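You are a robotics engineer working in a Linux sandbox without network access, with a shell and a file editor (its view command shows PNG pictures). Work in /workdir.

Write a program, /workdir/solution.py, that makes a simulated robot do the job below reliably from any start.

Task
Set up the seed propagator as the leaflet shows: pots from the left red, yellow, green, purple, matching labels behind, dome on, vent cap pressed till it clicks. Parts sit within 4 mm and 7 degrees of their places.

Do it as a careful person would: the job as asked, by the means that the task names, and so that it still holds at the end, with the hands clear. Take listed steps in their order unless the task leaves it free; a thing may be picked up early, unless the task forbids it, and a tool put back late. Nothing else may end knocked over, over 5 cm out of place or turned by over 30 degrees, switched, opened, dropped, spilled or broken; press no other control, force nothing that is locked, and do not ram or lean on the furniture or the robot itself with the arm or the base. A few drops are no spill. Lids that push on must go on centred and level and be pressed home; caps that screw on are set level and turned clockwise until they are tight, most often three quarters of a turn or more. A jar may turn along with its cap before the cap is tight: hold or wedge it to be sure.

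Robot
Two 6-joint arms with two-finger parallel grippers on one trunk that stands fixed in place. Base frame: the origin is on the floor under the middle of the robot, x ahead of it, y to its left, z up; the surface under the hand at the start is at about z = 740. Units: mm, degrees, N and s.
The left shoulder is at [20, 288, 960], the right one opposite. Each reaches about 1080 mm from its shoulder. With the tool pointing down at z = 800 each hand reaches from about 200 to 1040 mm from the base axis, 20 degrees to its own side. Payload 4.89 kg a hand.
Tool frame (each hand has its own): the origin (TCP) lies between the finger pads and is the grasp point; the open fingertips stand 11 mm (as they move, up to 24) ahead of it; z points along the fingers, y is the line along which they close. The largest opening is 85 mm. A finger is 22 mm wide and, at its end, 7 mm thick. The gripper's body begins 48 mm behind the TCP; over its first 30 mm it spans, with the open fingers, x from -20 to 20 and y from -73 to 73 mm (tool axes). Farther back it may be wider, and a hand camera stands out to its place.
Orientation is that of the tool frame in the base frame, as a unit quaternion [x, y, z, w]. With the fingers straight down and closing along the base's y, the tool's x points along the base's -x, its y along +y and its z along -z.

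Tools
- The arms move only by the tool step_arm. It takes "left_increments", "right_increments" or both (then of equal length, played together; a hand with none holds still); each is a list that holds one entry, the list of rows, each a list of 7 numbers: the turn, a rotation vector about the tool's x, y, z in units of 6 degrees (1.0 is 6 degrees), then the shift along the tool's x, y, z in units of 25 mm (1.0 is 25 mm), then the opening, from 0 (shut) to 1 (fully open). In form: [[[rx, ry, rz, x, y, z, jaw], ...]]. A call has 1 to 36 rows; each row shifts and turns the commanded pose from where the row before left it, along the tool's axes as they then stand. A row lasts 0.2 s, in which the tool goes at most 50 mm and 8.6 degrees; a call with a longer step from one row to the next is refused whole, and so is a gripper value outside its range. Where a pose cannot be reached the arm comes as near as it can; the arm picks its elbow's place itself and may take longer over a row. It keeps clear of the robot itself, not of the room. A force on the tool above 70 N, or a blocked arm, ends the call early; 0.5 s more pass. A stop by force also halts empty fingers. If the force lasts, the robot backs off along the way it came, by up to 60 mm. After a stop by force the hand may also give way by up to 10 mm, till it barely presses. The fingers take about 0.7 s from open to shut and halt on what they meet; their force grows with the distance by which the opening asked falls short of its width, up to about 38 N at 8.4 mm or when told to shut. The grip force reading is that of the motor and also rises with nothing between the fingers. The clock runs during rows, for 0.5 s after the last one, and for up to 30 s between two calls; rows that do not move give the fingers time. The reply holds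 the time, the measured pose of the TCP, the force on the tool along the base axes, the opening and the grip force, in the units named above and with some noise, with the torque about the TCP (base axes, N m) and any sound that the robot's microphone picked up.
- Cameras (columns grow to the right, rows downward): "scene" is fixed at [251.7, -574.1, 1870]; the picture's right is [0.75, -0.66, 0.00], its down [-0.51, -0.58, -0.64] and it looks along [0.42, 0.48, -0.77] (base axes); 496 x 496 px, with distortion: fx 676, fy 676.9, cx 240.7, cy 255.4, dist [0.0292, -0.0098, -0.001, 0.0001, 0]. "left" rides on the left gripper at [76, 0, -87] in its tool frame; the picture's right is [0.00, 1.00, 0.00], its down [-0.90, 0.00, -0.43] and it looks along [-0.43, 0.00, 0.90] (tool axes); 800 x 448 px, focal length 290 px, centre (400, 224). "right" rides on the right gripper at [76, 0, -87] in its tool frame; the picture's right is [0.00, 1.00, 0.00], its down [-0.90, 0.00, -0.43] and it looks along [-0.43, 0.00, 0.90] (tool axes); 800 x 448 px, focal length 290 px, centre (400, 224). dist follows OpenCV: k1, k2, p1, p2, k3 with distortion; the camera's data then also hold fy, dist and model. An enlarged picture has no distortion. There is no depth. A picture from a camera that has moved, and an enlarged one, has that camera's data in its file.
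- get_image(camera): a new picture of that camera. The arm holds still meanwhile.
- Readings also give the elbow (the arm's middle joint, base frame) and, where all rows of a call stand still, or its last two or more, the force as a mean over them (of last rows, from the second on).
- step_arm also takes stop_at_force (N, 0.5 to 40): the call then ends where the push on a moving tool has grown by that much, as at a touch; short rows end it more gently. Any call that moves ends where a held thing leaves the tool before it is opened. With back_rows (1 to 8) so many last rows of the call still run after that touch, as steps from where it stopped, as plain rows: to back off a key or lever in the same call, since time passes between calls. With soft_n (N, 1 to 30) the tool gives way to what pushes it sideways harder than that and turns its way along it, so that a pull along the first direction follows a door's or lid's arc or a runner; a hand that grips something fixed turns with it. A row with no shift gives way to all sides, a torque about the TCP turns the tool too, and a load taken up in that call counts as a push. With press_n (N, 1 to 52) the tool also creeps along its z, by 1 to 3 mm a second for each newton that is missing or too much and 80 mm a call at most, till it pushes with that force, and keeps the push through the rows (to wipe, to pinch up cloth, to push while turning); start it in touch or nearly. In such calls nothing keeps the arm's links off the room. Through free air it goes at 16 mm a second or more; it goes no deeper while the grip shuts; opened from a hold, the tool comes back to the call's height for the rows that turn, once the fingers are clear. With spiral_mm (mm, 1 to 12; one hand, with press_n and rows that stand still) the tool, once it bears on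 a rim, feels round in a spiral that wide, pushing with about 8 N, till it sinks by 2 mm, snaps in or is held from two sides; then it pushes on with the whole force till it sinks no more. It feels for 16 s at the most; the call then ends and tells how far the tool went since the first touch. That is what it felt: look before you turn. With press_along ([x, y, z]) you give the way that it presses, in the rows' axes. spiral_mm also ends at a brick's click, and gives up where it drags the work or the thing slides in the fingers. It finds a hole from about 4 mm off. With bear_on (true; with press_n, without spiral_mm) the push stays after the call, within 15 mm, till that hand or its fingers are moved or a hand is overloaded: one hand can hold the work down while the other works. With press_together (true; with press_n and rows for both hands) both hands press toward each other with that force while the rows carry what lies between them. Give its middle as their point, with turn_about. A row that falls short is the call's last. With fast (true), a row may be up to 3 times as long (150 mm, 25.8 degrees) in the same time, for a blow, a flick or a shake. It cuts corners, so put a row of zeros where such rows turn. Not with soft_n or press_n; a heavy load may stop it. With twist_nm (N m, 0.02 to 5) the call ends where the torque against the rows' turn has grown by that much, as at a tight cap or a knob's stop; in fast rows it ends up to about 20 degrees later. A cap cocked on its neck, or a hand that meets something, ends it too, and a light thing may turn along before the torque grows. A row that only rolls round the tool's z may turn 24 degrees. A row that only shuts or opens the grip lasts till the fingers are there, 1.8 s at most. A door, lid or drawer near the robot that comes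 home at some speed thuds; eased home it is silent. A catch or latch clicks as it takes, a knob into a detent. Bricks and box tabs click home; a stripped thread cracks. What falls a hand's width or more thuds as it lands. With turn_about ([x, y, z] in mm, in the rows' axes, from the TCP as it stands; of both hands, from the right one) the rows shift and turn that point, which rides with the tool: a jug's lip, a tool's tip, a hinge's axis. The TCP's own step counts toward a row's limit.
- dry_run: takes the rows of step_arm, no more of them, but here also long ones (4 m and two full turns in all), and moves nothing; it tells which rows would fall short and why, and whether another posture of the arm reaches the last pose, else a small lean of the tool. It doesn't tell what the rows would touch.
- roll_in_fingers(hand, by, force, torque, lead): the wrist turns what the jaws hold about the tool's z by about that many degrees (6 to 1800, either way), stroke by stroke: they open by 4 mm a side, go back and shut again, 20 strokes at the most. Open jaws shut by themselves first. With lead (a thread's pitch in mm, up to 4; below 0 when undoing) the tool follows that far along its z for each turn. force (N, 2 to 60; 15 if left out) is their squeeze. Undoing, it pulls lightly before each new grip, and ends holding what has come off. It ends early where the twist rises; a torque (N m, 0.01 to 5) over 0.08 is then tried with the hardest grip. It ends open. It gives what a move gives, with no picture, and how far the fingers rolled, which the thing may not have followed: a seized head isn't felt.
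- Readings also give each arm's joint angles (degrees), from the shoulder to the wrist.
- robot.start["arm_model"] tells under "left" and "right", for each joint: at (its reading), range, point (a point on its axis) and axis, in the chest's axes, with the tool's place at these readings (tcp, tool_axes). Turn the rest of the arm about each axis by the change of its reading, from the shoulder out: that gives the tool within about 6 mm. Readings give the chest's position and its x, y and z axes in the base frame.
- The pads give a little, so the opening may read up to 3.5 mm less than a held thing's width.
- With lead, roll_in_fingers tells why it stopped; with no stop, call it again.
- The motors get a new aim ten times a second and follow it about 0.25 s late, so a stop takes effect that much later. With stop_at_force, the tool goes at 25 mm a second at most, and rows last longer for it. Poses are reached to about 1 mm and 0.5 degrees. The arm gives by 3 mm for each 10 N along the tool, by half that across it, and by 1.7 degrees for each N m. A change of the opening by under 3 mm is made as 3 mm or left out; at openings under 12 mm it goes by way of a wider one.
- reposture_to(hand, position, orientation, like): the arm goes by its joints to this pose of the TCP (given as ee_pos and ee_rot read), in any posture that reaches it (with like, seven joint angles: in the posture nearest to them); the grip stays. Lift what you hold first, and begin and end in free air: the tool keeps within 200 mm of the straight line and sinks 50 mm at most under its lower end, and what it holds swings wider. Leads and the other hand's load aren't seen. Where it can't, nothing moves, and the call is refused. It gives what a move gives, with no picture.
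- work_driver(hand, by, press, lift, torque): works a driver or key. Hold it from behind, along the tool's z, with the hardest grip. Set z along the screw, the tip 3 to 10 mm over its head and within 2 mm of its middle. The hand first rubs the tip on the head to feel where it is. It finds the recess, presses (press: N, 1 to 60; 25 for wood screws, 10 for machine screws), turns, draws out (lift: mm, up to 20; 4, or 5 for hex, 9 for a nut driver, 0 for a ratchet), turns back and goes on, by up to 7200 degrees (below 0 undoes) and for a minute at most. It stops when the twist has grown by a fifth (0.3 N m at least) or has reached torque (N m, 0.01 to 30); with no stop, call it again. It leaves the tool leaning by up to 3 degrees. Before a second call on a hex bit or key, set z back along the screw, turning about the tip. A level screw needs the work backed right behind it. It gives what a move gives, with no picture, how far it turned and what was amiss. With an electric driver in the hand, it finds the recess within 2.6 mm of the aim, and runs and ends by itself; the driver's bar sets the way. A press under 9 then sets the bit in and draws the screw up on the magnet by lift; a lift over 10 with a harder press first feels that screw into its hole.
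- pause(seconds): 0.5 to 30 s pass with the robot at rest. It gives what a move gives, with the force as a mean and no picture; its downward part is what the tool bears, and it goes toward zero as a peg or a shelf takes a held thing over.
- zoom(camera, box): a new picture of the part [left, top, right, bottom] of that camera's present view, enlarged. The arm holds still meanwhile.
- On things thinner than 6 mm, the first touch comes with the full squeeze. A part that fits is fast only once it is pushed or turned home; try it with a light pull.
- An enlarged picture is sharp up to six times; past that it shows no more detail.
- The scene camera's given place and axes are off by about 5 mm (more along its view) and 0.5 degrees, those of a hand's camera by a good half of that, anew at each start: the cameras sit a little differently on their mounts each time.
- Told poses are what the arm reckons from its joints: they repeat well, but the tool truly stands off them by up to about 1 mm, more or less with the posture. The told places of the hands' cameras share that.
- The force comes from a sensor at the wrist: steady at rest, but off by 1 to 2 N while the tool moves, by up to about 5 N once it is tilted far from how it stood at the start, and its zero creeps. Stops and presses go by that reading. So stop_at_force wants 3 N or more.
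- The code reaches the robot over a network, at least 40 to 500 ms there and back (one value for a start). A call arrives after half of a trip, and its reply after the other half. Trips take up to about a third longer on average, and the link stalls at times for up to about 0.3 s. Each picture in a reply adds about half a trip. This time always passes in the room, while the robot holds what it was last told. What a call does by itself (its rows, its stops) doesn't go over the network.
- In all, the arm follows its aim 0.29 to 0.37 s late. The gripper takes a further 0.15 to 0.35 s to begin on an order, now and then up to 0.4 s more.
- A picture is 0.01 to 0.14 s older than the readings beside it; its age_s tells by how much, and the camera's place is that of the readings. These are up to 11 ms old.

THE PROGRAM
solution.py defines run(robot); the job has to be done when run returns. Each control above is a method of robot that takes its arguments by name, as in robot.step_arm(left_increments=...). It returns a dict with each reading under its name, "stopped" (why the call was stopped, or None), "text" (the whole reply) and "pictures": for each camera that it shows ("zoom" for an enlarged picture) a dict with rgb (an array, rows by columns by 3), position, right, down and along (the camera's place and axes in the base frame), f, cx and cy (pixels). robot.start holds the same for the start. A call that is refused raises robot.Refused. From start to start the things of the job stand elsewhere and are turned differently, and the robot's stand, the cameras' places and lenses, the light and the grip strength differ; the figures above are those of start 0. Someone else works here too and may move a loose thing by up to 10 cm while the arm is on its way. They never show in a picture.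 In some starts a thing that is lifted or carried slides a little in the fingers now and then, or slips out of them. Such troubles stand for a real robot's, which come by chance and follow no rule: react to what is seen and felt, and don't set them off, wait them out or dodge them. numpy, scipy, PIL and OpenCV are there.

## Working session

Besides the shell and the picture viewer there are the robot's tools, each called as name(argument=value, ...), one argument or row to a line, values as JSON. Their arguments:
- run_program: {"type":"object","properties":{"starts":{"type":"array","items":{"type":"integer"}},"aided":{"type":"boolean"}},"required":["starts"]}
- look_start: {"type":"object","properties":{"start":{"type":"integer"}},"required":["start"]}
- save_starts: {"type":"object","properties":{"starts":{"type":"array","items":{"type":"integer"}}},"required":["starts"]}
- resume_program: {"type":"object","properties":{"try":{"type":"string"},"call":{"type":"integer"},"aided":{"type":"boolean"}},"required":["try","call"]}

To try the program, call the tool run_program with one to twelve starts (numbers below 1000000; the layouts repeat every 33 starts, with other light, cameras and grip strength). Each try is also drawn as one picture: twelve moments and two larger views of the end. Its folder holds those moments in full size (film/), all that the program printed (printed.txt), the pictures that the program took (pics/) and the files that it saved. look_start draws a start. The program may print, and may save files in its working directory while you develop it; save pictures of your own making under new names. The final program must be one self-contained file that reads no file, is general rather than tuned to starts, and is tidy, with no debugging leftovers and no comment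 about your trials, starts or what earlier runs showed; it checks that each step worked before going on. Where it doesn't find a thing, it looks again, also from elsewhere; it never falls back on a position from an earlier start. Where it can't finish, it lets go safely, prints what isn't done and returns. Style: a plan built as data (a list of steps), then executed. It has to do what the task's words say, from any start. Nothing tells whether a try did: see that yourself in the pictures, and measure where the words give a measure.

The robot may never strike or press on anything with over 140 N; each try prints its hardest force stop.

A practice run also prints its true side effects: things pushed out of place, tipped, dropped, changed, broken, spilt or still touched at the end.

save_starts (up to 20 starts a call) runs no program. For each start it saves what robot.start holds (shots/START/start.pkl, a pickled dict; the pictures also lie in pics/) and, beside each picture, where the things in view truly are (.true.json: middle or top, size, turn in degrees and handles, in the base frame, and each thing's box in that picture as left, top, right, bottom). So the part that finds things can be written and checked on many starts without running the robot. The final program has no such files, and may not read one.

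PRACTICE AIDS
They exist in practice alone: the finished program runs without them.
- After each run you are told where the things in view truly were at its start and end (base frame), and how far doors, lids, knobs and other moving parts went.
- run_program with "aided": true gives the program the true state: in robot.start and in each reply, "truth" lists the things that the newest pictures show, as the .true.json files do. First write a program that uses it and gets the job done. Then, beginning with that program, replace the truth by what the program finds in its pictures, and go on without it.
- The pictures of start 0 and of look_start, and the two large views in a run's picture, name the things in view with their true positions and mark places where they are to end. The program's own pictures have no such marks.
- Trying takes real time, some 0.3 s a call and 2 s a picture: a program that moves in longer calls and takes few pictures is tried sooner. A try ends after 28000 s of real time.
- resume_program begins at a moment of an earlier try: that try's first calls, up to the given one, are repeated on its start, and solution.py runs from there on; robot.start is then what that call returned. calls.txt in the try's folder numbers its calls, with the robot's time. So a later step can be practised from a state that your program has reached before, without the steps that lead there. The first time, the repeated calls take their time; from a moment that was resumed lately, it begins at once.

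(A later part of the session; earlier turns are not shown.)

View /workdir/tmp/m.png

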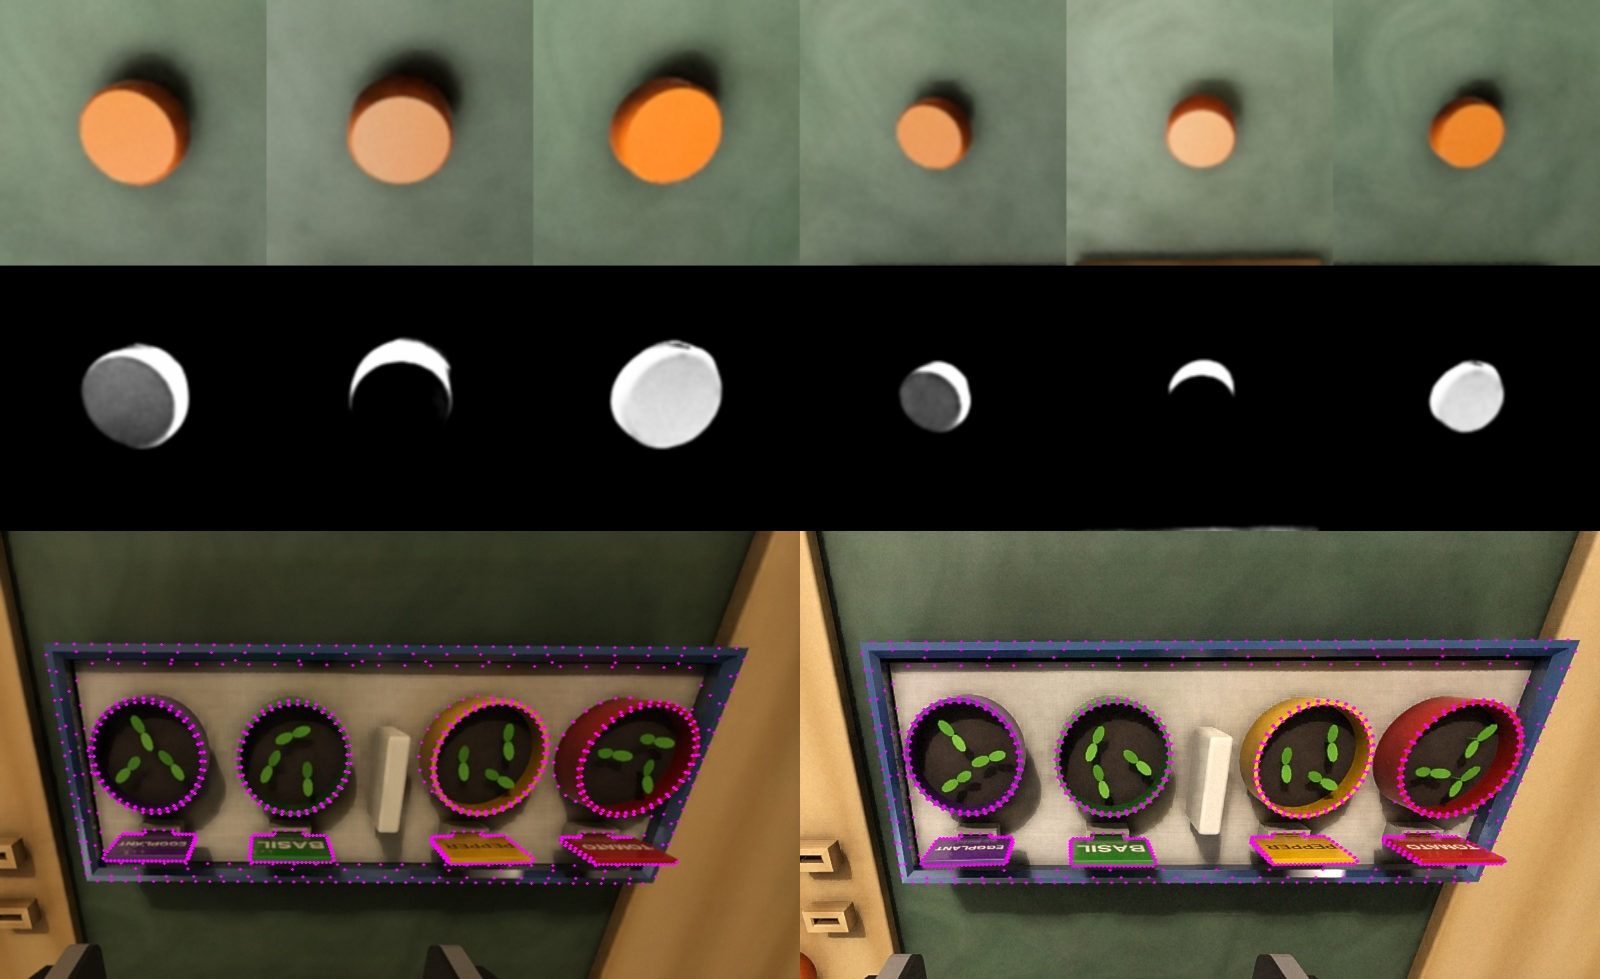

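```bash
cd /workdir && ls && wc -l src/* && cat src/p2_parts.py && cat src/p3_vision.py
```

```text
ba.py
build.sh
ed.py
harness.py
lg.sh
lib0.py
m1.py
m2.py
m3.py
m4.py
m5.py
m6.py
meas.py
pics
runs
shots
solution.py
src
start0
stats.py
t_117.py
t_cal.py
t_cal2.py
t_cal3.py
t_cal4.py
t_col.py
t_col2.py
t_conf.py
t_conf2.py
t_fall.py
t_g.py
t_group.py
t_held.py
t_plain.py
t_plan.py
t_route.py
t_search.py
t_slide.py
t_slip.py
t_slip2.py
t_spin.py
t_track.py
t_wall.py
tmp
  109 src/dev.py
   30 src/exp.py
  165 src/p1_geometry.py
  174 src/p2_parts.py
  467 src/p3_vision.py
  195 src/p4_arm.py
  265 src/p5a_bench.py
  159 src/p5c_grasps.py
  377 src/p6_steps.py
   56 src/p7_plan.py
 1997 total

# ---------------------------------------------------------------- the parts

@dataclass(eq=False)
class Grip:
    """Where a part is held: the jaws close along its x axis, between two heights."""
    width: float
    low: float
    high: float
    spin: float = 1.0    # how far the part may turn about its z axis between the pads


@dataclass(eq=False)
class Shape:
    height: float
    symmetry: float            # the turn about z that leaves it the same; 0 for a round part
    cell: float                # the spacing of the grid on which it is searched for
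    outline: np.ndarray        # a few edges that show from anywhere above
    edges: np.ndarray
    solids: list
    contour: np.ndarray = None    # rounded upper edges, anticlockwise; they show only against the background
    skin: np.ndarray = None    # points that show its colour
    halo: np.ndarray = None    # points beside it that show another colour: in its plane if flat, else facing the eye
    is_flat: bool = False      # seen edge on, it looks like any straight edge
    grip: Grip = None          # where it is held to set it down
    pinches: tuple = ()        # the grips by which it can be picked up when it has fallen
    entry: float = 0.0         # how far it goes down into its seat
    tip: float = 0.3           # how far from level it may rest
    landmark: "Shape" = None   # a round feature by which it is found
    stand: Solid = None        # the holder that it stands in

    @property
    def all_edges(self):
        return self.edges if self.contour is None else np.vstack([self.edges, self.contour[::2]])

    @property
    def radius(self):
        return norm(self.edges[:, :2], axis=1).max()

    @property
    def centre(self):
        return self.edges[:, :3].mean(axis=0)

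    def slop(self, size):
        """The shifts along its axes and the turns about them that move its edges by about `size`."""
        squares = self.edges[:, :3].var(axis=0)
        turns = np.degrees(size / np.sqrt(squares.sum() - squares))
        return np.r_[size, size, size, turns * (1, 1, bool(self.symmetry))]


TABLE = 740.0
BOARD = 12.0    # the thickness of the boards on which the parts are laid out
BOARD_MARGIN = (5, 10)    # how far the seedlings' board reaches past the things on it
ROW = ("red", "yellow", "green", "purple")    # from the left
STATIONS = (-111.0, -45.0, 45.0, 111.0)       # their places along the plate
HOLE_Y, SOCKET_Y = -10.0, 31.0

TROUGH = Shape(
    height=52, symmetry=180, cell=6,
    outline=rectangle(150.5, 55.5, 52, (8, 4)),
    edges=np.vstack([rectangle(152, 57, 52, (40, 18)), rectangle(149, 54, 52, (20, 9)),
                     rectangle(146, 51, 49, (10, 5))]),
    solids=[box(152, 57, 0, 5)]
    + [box(152, 1.5, 0, 52, y=s * 55.5) for s in (-1, 1)]
    + [box(1.5, 57, 0, 52, x=s * 150.5) for s in (-1, 1)]
    + [box(152, 3, 0, 49, y=s * 54) for s in (-1, 1)]
    + [box(3, 57, 0, 49, x=s * 149) for s in (-1, 1)],
    skin=rectangle(149, 54, 50, (6, 3))[:, :3])

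PLATE = Shape(
    height=34, symmetry=360, cell=6,
    outline=np.vstack([rectangle(145, 50, 4, (3, 1))]
                      + [circle(23, 4, 5, x, HOLE_Y) for x in STATIONS]),
    edges=np.vstack([rectangle(145, 50, 4, (24, 9))]
                    + [circle(23, 4, 24, x, HOLE_Y) for x in STATIONS]
                    + [rectangle(10.4, 4.9, 16, (4, 2), x, SOCKET_Y) for x in STATIONS]
                    + [rectangle(7.3, 1.8, 14.5, (4, 1), x, SOCKET_Y) for x in STATIONS]),
    solids=[box(145, 50, 0, 4), box(5, 22, 4, 34)]
    + [box(10.4, 4.9, 4, 14.5, x, SOCKET_Y) for x in STATIONS],
    grip=Grip(width=10, low=9, high=34, spin=0.5), entry=14, tip=1.5)

POT = Shape(
    height=53, symmetry=0, cell=3,
    outline=circle(25.2, 53, 16),
    edges=np.vstack([circle(26, 53, 40), circle(24.3, 53, 40), circle(26, 33, 24),
                     circle(18, 0, 20)]),
    solids=[cylinder(26, 33, 52), cylinder(20.5, 16, 33), cylinder(18.6, 0, 16)],
    skin=np.vstack([circle(25.2, 52, 7), circle(25.2, 48, 9)])[:, :3],
    grip=Grip(width=52, low=37, high=53), pinches=(Grip(41, 4, 24), Grip(52, 36, 50)), entry=33)

LABEL = Shape(
    height=43, symmetry=180, cell=3,
    outline=np.vstack([line((-19, 0, z), (19, 0, z), 4) for z in (15, 43)]
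                      + [line((x, 0, 15), (x, 0, 43), 3) for x in (-19, 19)]),
    edges=np.vstack([rectangle(19, 1.2, 42.8, (0, 1)), uprights(19, 0.8, 15, 43, 7),
                     rectangle(6, 1.2, 15.1, (6, 0), x=-13), rectangle(6, 1.2, 15.1, (6, 0), x=13),
                     uprights(7, 1.5, 3, 15, 5), line((-4, 0, -0.3), (4, 0, -0.3), 8)]
                    + [line((4 * s, 0, 0), (7 * s, 0, 3), 3) for s in (-1, 1)]),
    contour=np.vstack([line((19 * s, 1.2 * s, 42.8), (-19 * s, 1.2 * s, 42.8), 20) for s in (-1, 1)]),
    solids=[box(19, 1.3, 15.1, 42.8), box(7, 1.5, 3, 15)],
    skin=np.array([(x, 0, z) for x in (-15, -5, 5, 15) for z in (20, 39)], float),
    halo=np.array([(-26, 0, 24), (-26, 0, 38), (26, 0, 24), (26, 0, 38),
                   (-10, 0, 56), (10, 0, 56), (-15, 0, 6), (15, 0, 6)], float),
    is_flat=True, grip=Grip(width=38, low=21, high=43, spin=1.5),
    pinches=(Grip(14, 4, 13), Grip(38, 16, 26), Grip(38, 24, 38)),
    entry=15, tip=0.5, stand=box(12, 6, 0, 13))

KNOB = Shape(
    height=93, symmetry=0, cell=3,
    outline=np.vstack([circle(8.9, 93.3, 10), circle(19, 86, 10)]),
    edges=np.vstack([circle(8.9, 93.3, 36), circle(19, 86, 40), circle(19, 68, 28)]),
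    solids=[cylinder(19, 68, 86), cylinder(12.4, 86, 92)], tip=4)

DOME = Shape(
    height=93, symmetry=180, cell=3,
    outline=KNOB.outline,
    edges=np.vstack([KNOB.edges, rectangle(144.3, 49.4, 0, (24, 8)),
                     rectangle(142.4, 47.2, 0.7, (24, 8))]),
    solids=KNOB.solids + [box(144.5, 49.5, 0, 68, is_clear=True)],
    grip=Grip(width=38, low=71, high=86, spin=7), entry=10, tip=4, landmark=KNOB)

CAP = Shape(
    height=16, symmetry=0, cell=3,
    outline=circle(18.2, 16, 16),
    edges=np.vstack([circle(17.65, 16.3, 48), circle(19, 0, 40), circle(14, 0, 24)]),
    contour=circle(19, 14.5, 48),
    solids=[cylinder(18.9, 0, 14.4), cylinder(17.9, 14, 16.5)],
    skin=np.vstack([circle(13, 15, 7), circle(12, 4, 5)])[:, :3], halo=circle(28, 0, 8)[:, :3],
    grip=Grip(width=38, low=2.5, high=16), pinches=(Grip(38, 2, 12),), entry=7)

# A colour is its hue, the spread of that hue, and its least saturation in shade and in glare.
COLOURS = {"red": (2, 13, 0.58, 0.3), "orange": (20, 11, 0.66, 0.64), "yellow": (42, 14, 0.70, 0.66),
           "green": (102, 36, 0.45, 0.15), "blue": (218, 30, 0.18, 0.18), "purple": (296, 42, 0.32, 0.12)}


@dataclass(eq=False)
class Part:
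    name: str
    shape: Shape
    colour: str = None
    parent: "Part" = None
    seat: np.ndarray = None    # its place, in its parent's frame
    pose: np.ndarray = None
    is_seated: bool = False
    holder: "Arm" = None
    is_astray: bool = False    # it has left the pose that is noted for it
    has_fallen: bool = False   # it may lie any way

    @property
    def middle(self):
        return carry(self.pose, (0, 0, self.shape.height / 2))

    @property
    def place(self):
        return self.parent.pose @ self.seat

    @property
    def heights(self):
        return carry(self.pose, self.shape.edges[:, :3])[:, 2]

    def placed_solids(self):
        return [(self.pose, solid) for solid in self.shape.solids]


def parts_list():
    trough = Part("trough", TROUGH, "blue", is_seated=True)
    plate = Part("plate", PLATE, None, trough, frame((0, 0, 38)))
    dome = Part("dome", DOME, None, plate, frame((0, 0, 4)))
    parts = [trough, plate, dome, Part("cap", CAP, "orange", dome, frame((0, 0, 86)))]
    for colour, x in zip(ROW, STATIONS):
        parts += [Part(f"{colour} pot", POT, colour, plate, frame((x, HOLE_Y, -29))),
                  Part(f"{colour} label", LABEL, colour, plate, frame((x, SOCKET_Y, 1)))]
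    return {part.name: part for part in parts}

# ---------------------------------------------------------------- seeing

EDGE_BINS = 8
RANDOM = np.random.default_rng(0)


class View:
    """A picture with the pose of its camera, and the maps that are derived from it."""

    def __init__(self, picture, mount, blinds):
        axes = np.array([picture["right"], picture["down"], picture["along"]], float).T
        self.told = np.eye(4)
        self.told[:3, :3] = Rotation.from_matrix(axes).as_matrix()
        self.told[:3, 3] = picture["position"]
        self.camera = self.told @ mount
        self.blinds = blinds
        self.focal = float(picture["f"])
        self.centre = np.array([picture["cx"], picture["cy"]], float) - 0.5
        rgb = np.asarray(picture["rgb"], np.float32)
        self.size = np.array(rgb.shape[1::-1])
        self.smooth = cv2.GaussianBlur(rgb, (0, 0), 0.8)
        self.hsv = cv2.cvtColor(self.smooth, cv2.COLOR_RGB2HSV)
        self.glare = np.clip((self.hsv[..., 2] - 220 - 40 * self.hsv[..., 1]) / 10, 0, 1)
        self.directed = self._directed_edges(rgb)
        self._maps = {}

    @staticmethod
    def _directed_edges(rgb):
        """How clearly an edge runs through each pixel, for each direction, from 0 to 1."""
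        level = np.log(cv2.GaussianBlur(rgb, (0, 0), 1.0) + 16)
        gx = cv2.Sobel(level, cv2.CV_32F, 1, 0, scale=1 / 8)
        gy = cv2.Sobel(level, cv2.CV_32F, 0, 1, scale=1 / 8)
        xx, xy, yy = (gx * gx).mean(axis=2), (gx * gy).mean(axis=2), (gy * gy).mean(axis=2)
        maps = []
        for angle in np.arange(EDGE_BINS) * np.pi / EDGE_BINS:
            cos, sin = float(np.cos(angle)), float(np.sin(angle))
            along = cos * cos * xx + 2 * cos * sin * xy + sin * sin * yy
            across = np.sqrt(np.maximum(xx + yy - 4 * along, 0))
            maps.append(across / (across + 0.035))
        return maps

    def edge_maps(self, slack):
        """The edge maps, widened by `slack` pixels; clutter of all directions counts less."""
        if slack not in self._maps:
            maps = np.array([widened(m, slack) for m in self.directed])
            self._maps[slack] = maps - 0.5 * maps.min(axis=0)
        return self._maps[slack]

    def colour_map(self, colour, slack):
        if (colour, slack) not in self._maps:
            hue, spread, *saturations = COLOURS[colour]
            saturation = np.interp(self.hsv[..., 2], (100, 170), saturations)
            likeness = np.exp(-0.5 * (wrap(self.hsv[..., 0] - hue) / spread) ** 4)
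            likeness *= np.clip((self.hsv[..., 1] - saturation) / 0.2 + 0.5, 0, 1)
            likeness *= np.clip(self.hsv[..., 2] / 15 - 0.7, 0, 1)
            self._maps[colour, slack] = widened(likeness, slack)
        return self._maps[colour, slack]

    def project(self, points, camera=None):
        camera = self.camera if camera is None else camera
        local = (points - camera[:3, 3]) @ camera[:3, :3]
        return self.centre + self.focal * local[:, :2] / np.maximum(local[:, 2:], 1)

    def ground(self, pixels, height):
        """Where the rays through these pixels meet a level plane."""
        rays = np.c_[(pixels - self.centre) / self.focal, np.ones(len(pixels))] @ self.camera[:3, :3].T
        drop = np.maximum(-rays[:, 2:], 0.3)
        return self.camera[:3, 3] + rays * (self.camera[2, 3] - height) / drop

    def scale(self, point):
        """Pixels per mm at a point."""
        return self.focal / max((point - self.camera[:3, 3]) @ self.camera[:3, 2], 30)

    def shows(self, points, solids):
        pixels = self.project(points)
        seen = ((pixels > 5) & (pixels < self.size - 6)).all(axis=1)
        return seen & self.faces(points, self.blinds + solids)

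    def faces(self, points, solids):
        """Which of the points none of the solids hides."""
        free = np.ones(len(points), bool)
        for pose, solid in solids:
            if not solid.is_clear:
                back = inv(pose)
                free &= ~solid.hides(carry(back, self.camera[:3, 3]), carry(back, points))
        return free

    def _look_up(self, maps, points, poses, directions=None):
        """The mean of the map's values at the points, for each of many poses."""
        local = (inv(self.camera) @ poses).astype(np.float32)
        place = local[:, :3, :3] @ points.T.astype(np.float32) + local[:, :3, 3:]
        depth = np.maximum(place[:, 2], 1)
        x, y = place[:, 0] / depth, place[:, 1] / depth
        column = (x * self.focal + float(self.centre[0] + 0.5)).astype(np.int32)
        row = (y * self.focal + float(self.centre[1] + 0.5)).astype(np.int32)
        inside = (column > 0) & (column < self.size[0]) & (row > 0) & (row < self.size[1])
        index = (row * int(self.size[0]) + column) * inside
        if directions is not None:
            way = local[:, :3, :3] @ directions.T.astype(np.float32)
            angle = np.arctan2(way[:, 1] - y * way[:, 2], way[:, 0] - x * way[:, 2])
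            bins = (angle * (EDGE_BINS / np.pi) + EDGE_BINS + 0.5).astype(np.int32) % EDGE_BINS
            index = index + bins * int(self.size.prod())
        return (maps.ravel()[index] * inside).mean(axis=1)

    def blobs(self, colour, points):
        """How much each point looks like the middle of a small thing of that colour."""
        likeness = self.colour_map(colour, 0)
        near, wide = (cv2.blur(likeness, (int(size * self.scale(points.mean(axis=0))) + 1,) * 2) for size in (16, 110))
        pixels = np.clip(self.project(points), 0, self.size - 1).astype(int)
        return (near - 0.8 * wide)[pixels[:, 1], pixels[:, 0]]

    def colour_match(self, part, skin, poses, slack):
        if part.colour is None or len(skin) == 0:
            return np.ones(len(poses))
        match = self._look_up(self.colour_map(part.colour, slack), skin, poses)
        if part.shape.is_flat:
            match = np.minimum(match + 0.7 * np.abs(poses[:, 2, 1]) * self._look_up(self.glare, skin, poses), 1)
            rays = poses[:, :3, 3] - self.camera[:3, 3]
            match *= np.clip(5 * np.abs((rays * poses[:, :3, 1]).sum(axis=1)) / norm(rays, axis=1), 0.3, 1)
        else:
            poses = poses @ frame(part.shape.centre)
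            poses[:, :3, :3] = self.camera[:3, :3]
        if part.shape.halo is not None:
            match *= 1 - 0.8 * self._look_up(self.colour_map(part.colour, 0), part.shape.halo, poses)
        return match

    def match(self, part, edges, skin, poses, slack):
< truncated lines 358-393 >
...lur(cv2.dilate(image, disc), (0, 0), 0.4 * slack)


@dataclass
class Freedom:
    """How far a part may be from where it is thought to be, along and about the axes of `pivot`."""
    pivot: np.ndarray
    spread: np.ndarray

    def moved(self, pose, amounts):
        return self.pivot @ nudge(amounts * self.spread) @ inv(self.pivot) @ pose


def resting(part, shift, rise, turn, tip=None):
    """The freedom of a part that stands on something."""
    tip = part.shape.tip if tip is None else tip
    pivot = frame(carry(part.pose, part.shape.outline[:, :3].mean(axis=0)))
    return Freedom(pivot, np.array([shift, shift, rise, tip, tip, turn * bool(part.shape.symmetry)]))


def adrift(part, shift, swing=None):
    """The freedom of a part that may shift any way, and turn so that its edges swing by that much."""
    spread = np.r_[shift, shift, shift, part.shape.slop(swing or shift)[3:]]
    return Freedom(part.pose @ frame(part.shape.centre), spread)


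@dataclass
class Sighting:
    pose: np.ndarray
    share: float = 0.0      # of the part's edges, the share that is in view
    support: float = 0.0    # of those, the share that the picture bears out
    colour: float = 0.0
    merit: float = 0.0

    @property
    def rank(self):
        return self.merit * self.support * self.share ** 0.5

    @property
    def weight(self):
        """How much it counts for a part that might be anywhere."""
        return self.share * self.support * self.colour * self.merit * (self.share > 0.6 and self.support > 0.55)

    @property
    def is_sure(self):
        """Good enough for a part that is seen where it is expected."""
        return self.support > 0.5 and self.merit > 0.15 and self.colour > (0.4 if self.support < 0.75 else 0.2)



def exposed(view, part, pose):
    """The part's edges that face the camera, in the part's frame."""
    shape = part.shape
    own = [(pose, solid) for solid in shape.solids]
    if shape.stand is not None and part.holder is None and slant(pose) < 10:
        own.append((pose, shape.stand))
    edges = shape.edges
    if shape.contour is not None:
        to_eye = carry(inv(pose), view.camera[:3, 3]) - shape.contour[:, :3]
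        outward = np.cross(to_eye, shape.contour[:, 3:])[:, 2]
        edges = np.vstack([edges, shape.contour[outward * to_eye[:, 2] < 0]])
    return edges[view.faces(carry(pose, edges[:, :3]), own)]


def in_view(view, part, pose, others):
    """The part's edges and skin points that the camera can see, in the part's frame."""
    edges = exposed(view, part, pose)
    skin = np.zeros((0, 3)) if part.shape.skin is None else part.shape.skin
    seen = view.shows(carry(pose, np.vstack([edges[:, :3], skin])), others)
    return edges[seen[:len(edges)]], skin[seen[len(edges):]]


def misfits(view, camera, pose, edges, pixels, normals):
    return ((view.project(carry(pose, edges[:, :3]), camera) - pixels) * normals).sum(axis=1)


def paired(view, edges, pose, reach):
    found, pixels, normals = view.nearest_edges(carry_edges(pose, edges), reach)
    return edges[found], pixels[found], normals[found]


def sights(views, part, pose, others):
    """Each view that shows enough of the part, with the edges and skin points that it shows."""
    found = [(view, *in_view(view, part, pose, others)) for view in views]
    return [sight for sight in found if len(sight[1]) >= 15]


def appraise(views, part, pose, others):
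    marks = []
    for view, edges, skin in sights(views, part, pose, others):
        errors = misfits(view, view.camera, pose, *paired(view, edges, pose, 2.5))
        tolerance = max(0.9, 0.25 * view.scale(pose[:3, 3]))
        marks.append((len(edges) / len(exposed(view, part, pose)), (np.abs(errors) < tolerance).sum() / len(edges),
                      view.colour_match(part, skin, pose[None], 1)[0], view.match(part, edges, skin, pose[None], 0)[0]))
    if not marks:
        return Sighting(pose)
    shares, rest = np.array(marks)[:, 0], np.array(marks)[:, 1:]
    return Sighting(pose, shares.sum() / len(views), *np.average(rest, axis=0, weights=shares))


def pair_up(seen, pose, reach):
    return [(view, paired(view, edges, pose, reach)) for view, edges, _ in seen]


def all_misfits(pairs, pose):
    return np.concatenate([misfits(view, view.camera, pose, *pair) for view, pair in pairs])


def polish(views, part, amounts, freedom, others):
    """Fits the part's edges to the pictures', to a fraction of a pixel."""
    for reach in (3.5, 2.5, 2.0):
        pose = freedom.moved(part.pose, amounts)
        pairs = pair_up(sights(views, part, pose, others), pose, reach)
        if not pairs:
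            break
        amounts = robust_fit(lambda trial: all_misfits(pairs, freedom.moved(part.pose, trial)), amounts,
                             softness=reach / 4, trust=100 / (len(all_misfits(pairs, pose)) + 100))
    return appraise(views, part, freedom.moved(part.pose, amounts), others)


def likely_moves(views, part, centre, freedom, others):
    """Lets many random poses slide onto the pictures' edges, and gives the best few."""
    pose = freedom.moved(part.pose, centre)
    seen = sights(views, part, pose, others)
    if not seen:
        return [centre]
    pairs = [(view, (edges, *view.profiles(carry_edges(pose, edges), np.zeros(1))[1:])) for view, edges, _ in seen]
    slopes = 10 * np.array([all_misfits(pairs, freedom.moved(part.pose, centre + step)) for step in 0.1 * np.eye(6)])
    reach = int(min(3 * norm(slopes, axis=0).max() + 6, 90))
    profile = np.vstack([view.profiles(carry_edges(pose, edges), np.arange(-reach, reach + 1.0))[0]
                         for view, edges, _ in seen])
    contrast = (np.gradient(np.log(profile + 16), axis=1) ** 2).mean(axis=2)
    peaks = (contrast >= np.roll(contrast, 1, axis=1)) & (contrast >= np.roll(contrast, -1, axis=1))
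    strength = peaks * contrast / (contrast + 0.025 ** 2)
    give = inv(0.6 * slopes @ slopes.T + 4 * np.eye(6))
    trials = np.vstack([centre, RANDOM.normal(size=(500, 6))])
    for blur in (4, 3, 2, 1.5, 1.2):
        pull = blur ** 2 * np.gradient(np.log(gaussian_filter1d(strength, blur, axis=1) + 0.04 / blur), axis=1)
        for _ in range(4):
            index = np.clip(np.rint((trials - centre) @ slopes).astype(int) + reach, 0, 2 * reach)
            trials += (pull[np.arange(len(pull)), index] @ slopes.T - 4 * trials) @ give
    poses = freedom.moved(part.pose, trials)
    merits = np.mean([view.match(part, edges, skin, poses, 0) for view, edges, skin in seen], axis=0)
    merits -= 0.002 * (trials ** 2).sum(axis=1)
    best = []
    for _ in range(2):
        best.append(trials[merits.argmax()])
        merits[np.abs((trials - best[-1]) @ slopes).mean(axis=1) < 1] = -np.inf
    return best


def track(views, part, freedom, others):
    """Finds a part near the pose that it is thought to have."""
    first = likely_moves(views, part, np.zeros(6), freedom, others)[0]
    starts = [np.zeros(6), first, *likely_moves(views, part, first, freedom, others)]
    fits = [(polish(views, part, start, freedom, others), 1 + 0.01 * start @ start) for start in starts]
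    return max(fits, key=lambda fit: fit[0].rank / fit[1])[0]


def track_either(views, part, snug, loose, others):
    """Tracks a part within a snug freedom, unless a loose one fits clearly better; tells whether it does."""
    fits = [track(views, part, freedom, others) for freedom in (snug, loose)]
    is_loose = bool(fits[1].rank > 1.15 * fits[0].rank)
    return fits[is_loose], is_loose


def search_held(view, part, pivot, others):
    """Looks for a part that may have slipped far between the pads, which face along the pivot's y."""
    freedom = Freedom(pivot, np.array((6, 0.5, 6, 1, 14, part.shape.grip.spin)))
    guesses = [replace(part, pose=pivot @ frame((x, 0, z)) @ inv(pivot) @ part.pose)
               for x, z in product((-14, 0, 14), (6, 20))]
    return max((track([view], guess, freedom, others) for guess in guesses), key=lambda fit: fit.rank)


def best_of(view, part, poses, slack, rise, others):
    """Follows up the few most likely of many poses, and gives the best sighting."""
    shape = part.shape
    merits = view.match(part, shape.all_edges, shape.skin, poses, slack)
    fits = []
    while len(poses) and len(fits) < 5:
        guess = replace(part, pose=poses[merits.argmax()])
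        turn = np.degrees(shape.cell / shape.radius)
        fits.append(track([view], guess, resting(guess, shape.cell, rise, turn), others))
        apart = norm((poses - guess.pose)[:, :3] @ (shape.radius, 0, 0, 1), axis=1) > 12
        poses, merits = poses[apart], merits[apart]
    return max(fits, key=lambda fit: fit.rank, default=Sighting(np.eye(4)))


def search(view, part, posture, others, rise):
    """Looks all over the picture for a part that lies like `posture`, give or take `rise`."""
    shape = part.shape
    if shape.landmark is not None:
        return search_by_landmark(view, part, posture, others, rise + 2)
    height = carry(posture, shape.outline[:, :3])[:, 2].mean()
    corners = view.ground(np.array([(0, 0), (0, 1), (1, 0), (1, 1)]) * view.size, height)
    spans = [np.arange(low, high, shape.cell)
             for low, high in zip(corners.min(axis=0)[:2], corners.max(axis=0)[:2])]
    places = np.stack(np.meshgrid(*spans, [0.0]), axis=-1).reshape(-1, 3)
    places = places[view.shows(places + (0, 0, height), others)]
    slack = int(round(0.7 * shape.cell * view.scale(corners.mean(axis=0))))
    period = shape.symmetry if slant(posture) < 1 else 360
    poses = []
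    for yaw in np.arange(0, max(period, 1), np.degrees(1.3 * shape.cell / shape.radius)):
        trials = np.tile(frame(yaw=yaw) @ posture, (len(places), 1, 1))
        trials[:, :3, 3] += places
        if part.colour is not None:
            trials = trials[view.colour_match(part, shape.skin, trials, slack) > 0.4]
        merit = view.match(part, shape.outline, shape.skin, trials, slack)
        poses.append(trials[np.argsort(-merit)[:60]])
    return best_of(view, part, np.concatenate(poses), slack, rise, others)


def search_by_landmark(view, part, posture, others, rise):
    """Finds the part's round landmark, then tries all headings and small tilts about it."""
    landmark = search(view, replace(part, shape=part.shape.landmark), posture, others, rise)
    if not landmark.is_sure:
        return Sighting(posture)
    centre = part.shape.outline[:, :3].mean(axis=0)
    tips = np.linspace(-2, 2, 9) * part.shape.tip
    turns = np.stack(np.meshgrid(np.arange(0, 180, 1.5), tips, tips), axis=-1).reshape(-1, 3)
    poses = np.tile(frame(carry(landmark.pose, centre)), (len(turns), 1, 1))
    poses[:, :3, :3] = Rotation.from_euler("ZYX", turns, degrees=True).as_matrix()
    slack = int(round(1.5 * view.scale(landmark.pose[:3, 3])))
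    return best_of(view, part, poses @ frame(-centre), slack, rise, others)


def scatter(views, part, target, reach, others):
    """Random poses round a spot: a small part lies any way where its colour shows, a large one tips."""
    if part.shape.radius > 50:
        changes = RANDOM.normal(size=(40000, 6)) * (reach / 4, reach / 4, 25, 35, 10, 20)
        turns = nudge(changes * (0, 0, 0, 1, 1, 1))
        return nudge(changes * (1, 1, 1, 0, 0, 0)) @ frame(target, heading(part.pose)) @ turns
    spots = target + RANDOM.normal(size=(150000, 3)) * (reach / 2, reach / 2, 0)
    spots[:, 2] = RANDOM.uniform(TABLE, TABLE + 150, len(spots))
    likeness = np.mean([view.blobs(part.colour, spots) for view in views], axis=0)
    best = np.argsort(-likeness)[:6000]
    spots, likeness = spots[best], likeness[best].clip(0.01) ** 3
    for pose, solid in others:
        likeness[solid.distance(carry(inv(pose), spots)) < (0 if solid.is_clear else 2)] *= 1e-3
    poses = np.tile(np.eye(4), (30000, 1, 1))
    poses[:, :3, 3] = spots[RANDOM.choice(len(spots), len(poses), p=likeness / likeness.sum())]
    poses[:, :3, :3] = Rotation.from_quat(RANDOM.normal(size=(len(poses), 4))).as_matrix()
    return poses


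def search_fallen(views, part, target, others, reach):
    """Looks round a spot for a part that may lie any way, by letting random poses settle on its edges."""
    shape = part.shape
    back = frame(-shape.centre)
    edges = shape.all_edges[::len(shape.all_edges) // 80 + 1]

    def merits(poses, size):
        flat = poses.reshape(-1, 4, 4) @ back
        marks = np.mean([view.match(part, edges, shape.skin, flat, round(0.6 * size * view.scale(target)))
                         for view in views], axis=0)
        if not shape.pinches:
            marks *= flat[:, 2, 2] > -0.2
        return marks.reshape(poses.shape[:-2])

    sizes = np.array([6, 6, 5, 4, 4, 3, 3, 2, 2, 1.5, 1.5]) * (1 if shape.radius < 50 else 1.6)
    poses = scatter(views, part, target, reach, others)
    poses = poses[np.argsort(-merits(poses, sizes[0]))[:80]]
    for size in sizes:
        changes = RANDOM.normal(size=(len(poses), 80, 6)) * shape.slop(0.55 * size)
        changes[:, 0] = 0
        trials = poses[:, None] @ nudge(changes.reshape(-1, 6)).reshape(len(poses), -1, 4, 4)
        marks = merits(trials, size)
        poses = trials[np.arange(len(poses)), marks.argmax(axis=1)][np.argsort(-marks.max(axis=1))]
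    fits = []
    while len(poses) and len(fits) < 6:
        guess = replace(part, pose=poses[0] @ back)
        fits.append(track(views, guess, adrift(guess, 2), others))
        poses = poses[norm((poses - poses[0])[:, :3] @ (0, 0, 15, 1), axis=1) > 5]
    best = max(fits, key=lambda fit: fit.rank)
    if not shape.symmetry and best.colour > 0.4:
        centre = carry(best.pose, shape.centre)
        for index, up in enumerate(np.linspace(1, -1, 30)):
            guess = replace(part, pose=frame(centre, 137.5 * index, np.degrees(np.arccos(up))) @ back)
            fits.append(track(views, guess, adrift(guess, 2.5), others))
    return max(fits, key=lambda fit: fit.rank)


def fit_mount(seen, parts):
    """Finds how a camera truly sits on its hand, from (view, part, edges, pose) of many views.

    Returns the correction to the camera's told pose, the parts' poses and the typical misfit.
    """
    freedoms = [resting(part, 10, 10, 5) for part in parts]
    mount_spread = np.array([5, 5, 8, 0.6, 0.6, 0.6])
    pairs = [(view, part, paired(view, edges, pose, 2.0)) for view, part, edges, pose in seen]

    def unpack(values):
        return nudge(values[:6] * mount_spread), {
            part: freedom.moved(part.pose, amounts)
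            for part, freedom, amounts in zip(parts, freedoms, values[6:].reshape(-1, 6))}

    def misfit(values):
        mount, poses = unpack(values)
        return np.concatenate([misfits(view, view.told @ mount, poses[part], *pair) for view, part, pair in pairs])

    values = np.zeros(6 + 6 * len(parts))
    for softness in (20.0, 2.0, 0.5):
        values = robust_fit(misfit, values, softness, trust=1.0)
    return *unpack(values), np.quantile(np.abs(misfit(values)), 0.7)
```

```bash
cd /workdir && cat src/p5a_bench.py && cat harness.py && cat t_g.py
```

```text
# ---------------------------------------------------------------- the bench

# Spots of the table that are looked at in turn: the side, x, y and the camera's distance.
TOUR = (("left", 820, 420, 420), ("left", 820, 130, 420), ("right", 790, -140, 400),
        ("right", 920, -140, 300), ("left", 820, 600, 420), ("right", 900, 30, 300),
        ("right", 880, -300, 330), ("left", 620, 380, 420), ("left", 620, 100, 380),
        ("right", 620, -160, 380), ("left", 930, 200, 300), ("right", 720, -400, 380))
# The hand's yaw and lean, and how far it stands to the side.
CALIBRATION_VIEWS = ((-140, -25, 90), (-80, -25, -90), (-60, 0, 0), (-20, 25, -90),
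                     (0, 25, 0), (60, 15, 0), (100, 25, 90), (120, 0, 90))
# How far back and to the side the camera stands, as shares of its distance.
PAIRED_VIEWS = ((0, 0.25), (0, -0.25))
ROUND_VIEWS = ((0, 0.45), (0.35, 0), (0, -0.45))


def around(point, radius):
    return point + circle(radius, 0, 12)[:, :3]


def extent(part, margin):
    """Points that span a part and a margin round it."""
    corners = carry(part.pose, part.shape.edges[:, :3])
    return np.vstack([corners + sign * margin * axis for axis in np.eye(3) for sign in (-1, 1)])


class Bench:
    """The two arms, and what is known about the parts."""

    def __init__(self, robot):
        self.arms = {side: Arm(robot, side) for side in ("left", "right")}
        self.refusal = robot.Refused
        self.parts = parts_list()
        self.trough = self.parts["trough"]
        self.fixtures = []   # the labels' holders and the board that they are on
        self.misses = []     # poses of the tool at which a grasp came to nothing

    def known(self):
        return [part for part in self.parts.values() if part.pose is not None]

    def solids(self, *besides):
        return self.fixtures + [solid for part in self.known() if part not in besides and not part.is_astray
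                              for solid in part.placed_solids()]

    def assembly(self):
        """The trough with all that sits in it, as one part."""
        members = [(inv(self.trough.pose) @ part.pose, part.shape) for part in self.known() if part.is_seated]
        shape = replace(TROUGH, symmetry=360 if len(members) > 1 else 180,
                        edges=np.vstack([carry_edges(pose, shape.edges) for pose, shape in members]),
                        solids=[replace(solid, centre=carry(pose, solid.centre))
                                for pose, shape in members for solid in shape.solids])
        return Part("propagator", shape, pose=self.trough.pose)

    def other(self, arm):
        return next(other for other in self.arms.values() if other is not arm)

    def free_arm(self, point):
        """The nearest arm whose hand is empty."""
        return min(self.arms.values(), key=lambda arm: (arm.load is not None, norm(arm.shoulder - point)))

    # ------------------------------------------------------------ getting about

    def room(self, arm, poses, opening=None):
        """How far the hand and its load keep from all other parts at these poses."""
        points = [arm.bulk(pose, arm.opening if opening is None else opening) for pose in poses]
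        if arm.load is not None:
            load = np.vstack([solid.surface(8) for solid in arm.load.shape.solids])
            points += [carry(pose @ arm.hold, load) for pose in poses]
        return clearance(np.vstack(points), self.solids(arm.load))

    def travel(self, arm, goal, opening=None):
        """Goes up, across and down to a pose, with the other arm out of the way."""
        self.park(self.other(arm))
        self.cross(arm, goal, opening)

    def cross(self, arm, goal, opening):
        """Goes to a pose at a height that clears all parts; empty jaws change their opening up there."""
        opening = None if arm.load else opening
        shares = np.linspace(0, 1, int(norm(goal[:2, 3] - arm.pose[:2, 3]) / 15) + 8)
        lowest = min(arm.pose[2, 3], goal[2, 3])
        for level in np.arange(lowest, lowest + 300, 8):
            ends = [raised(pose, max(level - pose[2, 3], 0)) for pose in (arm.pose, goal)]
            if self.room(arm, arm.between(*ends, shares), opening) > (12 if arm.load else 20):
                break
        if ends[0][2, 3] > arm.pose[2, 3]:
            arm.move(ends[0], pace=20)
        if opening is not None:
            arm.jaws = opening
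        arm.move(*([ends[1], goal] if ends[1][2, 3] > goal[2, 3] else [goal]), pace=30 if arm.load else 45)

    def park(self, arm):
        rest = pointing((450, 350 * arm.sign, 1000))
        if norm(arm.pose[:3, 3] - rest[:3, 3]) > 30:
            self.cross(arm, rest, FULL_OPENING)

    def vantage(self, arm, target, distance, aside):
        """A pose in reach from which the camera sees a spot, leaning the hand if it has to; or None."""
        poses = (viewpoint(target, nearer * distance, yaw * arm.sign, lean, 26 if arm.load else 10)
                 @ frame((*np.multiply(aside, nearer * distance), 0))
                 for nearer in (1, 0.85, 0.7) for lean in (0, 8, 16, 24, 32) for yaw in (0, 30, 60, -30, 90))
        return next(filter(arm.reaches, poses), None)

    def look_round(self, arm, target, distance, points, asides=((0, 0),)):
        """Takes pictures of the points round a spot, from those places beside it that are in reach."""
        views = []
        for aside in asides:
            goal = self.vantage(arm, target, distance, aside)
            if goal is not None:
                self.travel(arm, goal, FULL_OPENING)
                views.append(arm.look(points))
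        return views

    # ------------------------------------------------------------ finding things

    def put_at(self, part, pose):
        """Notes where a part is; whatever sits in the trough goes along with the trough."""
        if part.shape.symmetry == 180 and slant(pose) < 30:
            facing = -90 if part.pose is None else heading(part.pose)
            pose = pose @ frame(yaw=180 * (abs(wrap(heading(pose) - facing)) > 90))
        if part is self.trough and part.pose is not None:
            pose = levelled(pose, pose[2, 3])
            shift = pose @ inv(part.pose)
            for member in self.known():
                if member.is_seated:
                    member.pose = shift @ member.pose
        part.pose, part.is_astray = pose, False
        for arm in self.arms.values():
            arm.leeway = max(arm.leeway, arm.sign * (part.middle - arm.shoulder)[1] + 120)

    def surroundings(self, part):
        """The solids that may hide a part or be in its way; the trough takes its contents along."""
        return self.solids(part, *(member for member in self.known() if member.is_seated and part is self.trough))

    def sought(self, part):
        """What a part looks like just now: the trough is known by its contents as well."""
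        return self.assembly() if part is self.trough and self.parts["plate"].is_seated else part

    def upright_sightings(self, arm, view, part):
        """Searches a picture for a part that stands on a board, and for one on the table."""
        levels = (TABLE,) if part is self.trough else (TABLE + BOARD, TABLE)[:1 + arm.is_calibrated]
        rise = 1.0 if arm.is_calibrated else 6.0
        return [search(view, self.sought(part), frame((0, 0, level)), self.surroundings(part), rise)
                for level in levels]

    def accept(self, part, sighting):
        """Takes a sighting for the part, if the spot is free."""
        seen = replace(part, pose=sighting.pose)
        is_free = (seen.heights.min() > TABLE - 15
                   and clearance(carry(seen.pose, part.shape.edges[:, :3]), self.surroundings(part)) > -8
                   and all(norm(other.middle - seen.middle) > 15 or other.is_astray or slant(seen.pose) > 10
                           for other in self.known() if other is not part and other.shape is part.shape))
        if is_free:
            self.put_at(part, sighting.pose)
        return is_free

    def accept_best(self, part, sightings, needed):
        """Takes the place that several pictures agree on most, if they carry enough weight together."""
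        def agreement(one):
            return sum(other.weight for other in sightings if norm(other.pose[:3, 3] - one.pose[:3, 3]) < 6)

        ranked = sorted(sightings, key=lambda one: -agreement(one) - one.weight)
        return any(self.accept(part, one) for one in ranked if agreement(one) > needed)

    def spot(self, arm, view, part):
        """The best sighting in a picture of a part that stands upright."""
        sightings = self.upright_sightings(arm, view, part)
        return sightings[-1] if sightings[-1].rank > 1.4 * sightings[0].rank else sightings[0]

    def locate(self, arm, views, part, target, reach):
        """Searches pictures of a spot for a part, whichever way it lies."""
        others = self.surroundings(part)
        guesses = [replace(self.sought(part), pose=sighting.pose) for view in views[:2]
                   for sighting in self.upright_sightings(arm, view, part) if sighting.is_sure]
        fits = [track(views, guess, adrift(guess, 1.5), others) for guess in guesses]
        if part is not self.trough:
            fits.append(search_fallen(views, part, target, others, reach))
        part.has_fallen = True
        return any(self.accept(part, fit) for fit in sorted(fits, key=lambda fit: -fit.rank)
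                   if fit.weight > 0.28 * fit.share)

    def find(self, parts, arms, enough=None):
        """Looks the table over until the parts, or enough of them, are found; gives those that aren't."""
        missing, sightings = list(parts), {part: [] for part in parts}
        for side, x, y, distance in TOUR:
            arm, target = self.arms[side], np.array([x, y, TABLE + 30])
            if not missing or (enough and enough(missing)):
                return missing
            for view in self.look_round(arm, target, distance, around(target, 0.45 * distance)) if arm in arms else ():
                for part in list(missing):
                    sightings[part].append(self.spot(arm, view, part))
                    if self.accept_best(part, sightings[part], 0.36):
                        missing.remove(part)
        return [part for part in missing if not self.accept_best(part, sightings[part], 0.24)]

    def confirm(self, view, part, shift=4.0):
        """Measures a part anew, close to where it was last seen."""
        is_adrift = part.has_fallen or part.holder is not None
        snug = adrift(part, shift / 2, 0.5) if is_adrift else resting(part, shift, min(shift, 2), 2)
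        sighting, is_loose = track_either([view], part, snug, adrift(part, 4, 1.5), self.solids(part))
        if sighting.is_sure:
            part.has_fallen |= is_loose
            self.put_at(part, sighting.pose)
        return sighting

    def confirm_seated(self, view, part):
        """Measures where a part lies within the play of its seat."""
        part.pose = levelled(part.pose, part.place[2, 3])
        sighting = track([view], part, resting(part, 0.7, 0.7, 0.5, 0.1), self.solids(part))
        if sighting.is_sure:
            part.pose = sighting.pose

    def find_again(self, part):
        """Looks for a part that isn't where it was: round its last place first, then all over."""
        part.is_astray = True
        last = part.middle[:2]
        near = (260, 400) if part.shape.radius < 50 else (340, 420)
        tour = sorted(((np.array([x, y]), 380) for _, x, y, _ in TOUR), key=lambda spot: norm(spot[0] - last))
        for place, distance in [(last, distance) for distance in near] + tour:
            target = np.r_[place, TABLE + 35]
            arm = self.free_arm(target)
            views = self.look_round(arm, target, distance, around(target, 0.55 * distance), ROUND_VIEWS)
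            if views and self.locate(arm, views, part, target, 0.5 * distance):
                return
        raise Trouble(f"the {part.name} is nowhere to be seen")

    def measure_trough(self, arm):
        """Measures the empty trough from both ends."""
        for _ in range(3):
            rim = carry(self.trough.pose, (0, 0, TROUGH.height))
            views = self.look_round(arm, rim, 280, extent(self.trough, 20), PAIRED_VIEWS)
            sighting = track(views, self.trough, resting(self.trough, 3, 0.7, 1), self.solids(self.trough))
            if sighting.is_sure and sighting.support > 0.7:
                return self.put_at(self.trough, sighting.pose)
            self.find_again(self.trough)

    def follow_trough(self, views):
        """Checks that the trough is still there, and measures it anew by all that sits in it."""
        whole = self.assembly()
        sighting = track(views, whole, resting(whole, 2, 1, 0.5, 0.1), self.surroundings(self.trough))
        if not self.parts["plate"].is_seated:
            return sighting.is_sure
        if sighting.support > 0.42:
            self.put_at(self.trough, sighting.pose)
        return sighting.support > 0.42

    def follow_load(self, arm, view):
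        """Measures how the load sits in the fingers, where it may have slid down or swung."""
        part = replace(arm.load, pose=arm.pose @ arm.usual_hold)
        plumb = np.degrees(np.arctan2(-arm.pose[2, 0], -arm.pose[2, 2]))
        pivot = arm.pose @ frame((0, 0, fingertip(arm.opening) - 8), pitch=plumb)
        spin = part.shape.grip.spin
        still, slid = (Freedom(pivot, np.array(spread))
                       for spread in ((0.7, 0.5, 0.7, 0.5, 1, min(spin, 1)), (1, 0.5, 4, 1, 7, spin)))
        others = self.solids(arm.load)
        sighting, has_slid = track_either([view], part, still, slid, others)
        if sighting.rank < 0.42:
            slipped = search_held(view, part, pivot, others)
            if slipped.rank > 1.25 * sighting.rank:
                sighting, has_slid = slipped, True
        if sighting.is_sure:
            arm.load.pose, arm.hold = sighting.pose, inv(arm.pose) @ sighting.pose
            if has_slid:
                arm.usual_hold = arm.hold
        return sighting.is_sure

import sys,glob,time,pickle,numpy as np,cv2
exec(''.join(open(f).read() for f in sorted(glob.glob('/workdir/src/p[1-7]*_*.py'))))
np.set_printoptions(precision=2,suppress=True,linewidth=200)
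def fits(run):
    rec,F=pickle.load(open(f'/workdir/runs/{run}/rec.pkl','rb')); P=parts_list(); cache={}
    def one(call,blinds,mount):
        if call not in cache:
            if len(cache)>6: cache.clear()
            d=dict(rec[call][2]['pictures']['zoom']); d['rgb']=cv2.imdecode(d['rgb'],1)
            cache[call]=View(d,mount,[(p,Solid(*o)) for p,o in blinds]); cache[call].rgb=d['rgb']
        cache[call].camera=cache[call].told@mount
        return cache[call]
    for f in F:
        def views(f=f): return [one(c,b,f['mount']) for c,b in zip(f.get('calls',[f['call']]),f.get('allblinds') or [f['blinds']])]
        part=Part('propagator',replace(TROUGH,edges=f['edges'],solids=[Solid(*o) for o in f.get('solids',[])])) if f['name']=='propagator' else P[f['name']]
        yield f,views,replace(part,pose=f['pose'],holder=f.get('held') or None),[(p,Solid(*o)) for p,o in f['others']]
def overlay(v,part,pose,others,col=(255,0,255),im=None):
    im=np.ascontiguousarray(v.rgb[:,:,::-1]) if im is None else im
    for u in v.project(carry(pose,in_view(v,part,pose,others)[0][:,:3])): cv2.circle(im,tuple((u*16).astype(int).tolist()),14,col,-1,cv2.LINE_AA,4)
    return im
def brief(s): return f"h{s.share:.2f} s{s.support:.2f} c{s.colour:.2f} m{s.merit:.2f} {s.pose[:3,3].round(1)} {heading(s.pose):.0f} t{slant(s.pose):.0f}"
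from harness import *
ims=[]
for f,views,part,others in fits('025_start135'):
    if f['name']=='cap' and f['kind']=='search_fallen' and f['call'] in (495,501):
      for v in views():
        u=v.project(carry(f['got'],part.shape.skin)); c=u.mean(0).astype(int)
        print(f['call'],np.median([v.hsv[int(y),int(x)] for x,y in u[:7]],axis=0), 'halo',v._look_up(v.colour_map('orange',0),part.shape.halo,f['got'][None]))
        im=cv2.getRectSubPix(np.ascontiguousarray(v.rgb[:,:,::-1]),(160,160),tuple(c.astype(float))); m=cv2.getRectSubPix((v.colour_map('orange',0)*255).astype(np.uint8),(160,160),tuple(c.astype(float)))
        ims.append(np.vstack([im,cv2.cvtColor(m,cv2.COLOR_GRAY2BGR)]))
    if f['call']>501: break
a=cv2.resize(np.hstack(ims),None,fx=1.66,fy=1.66)
b=np.hstack([cv2.imread('runs/025_start125/ov329.jpg'),cv2.imread('runs/025_start136/ov349.jpg')])
cv2.imwrite('tmp/m.png',np.vstack([cv2.resize(a,(1600,a.shape[0])),b]))
```

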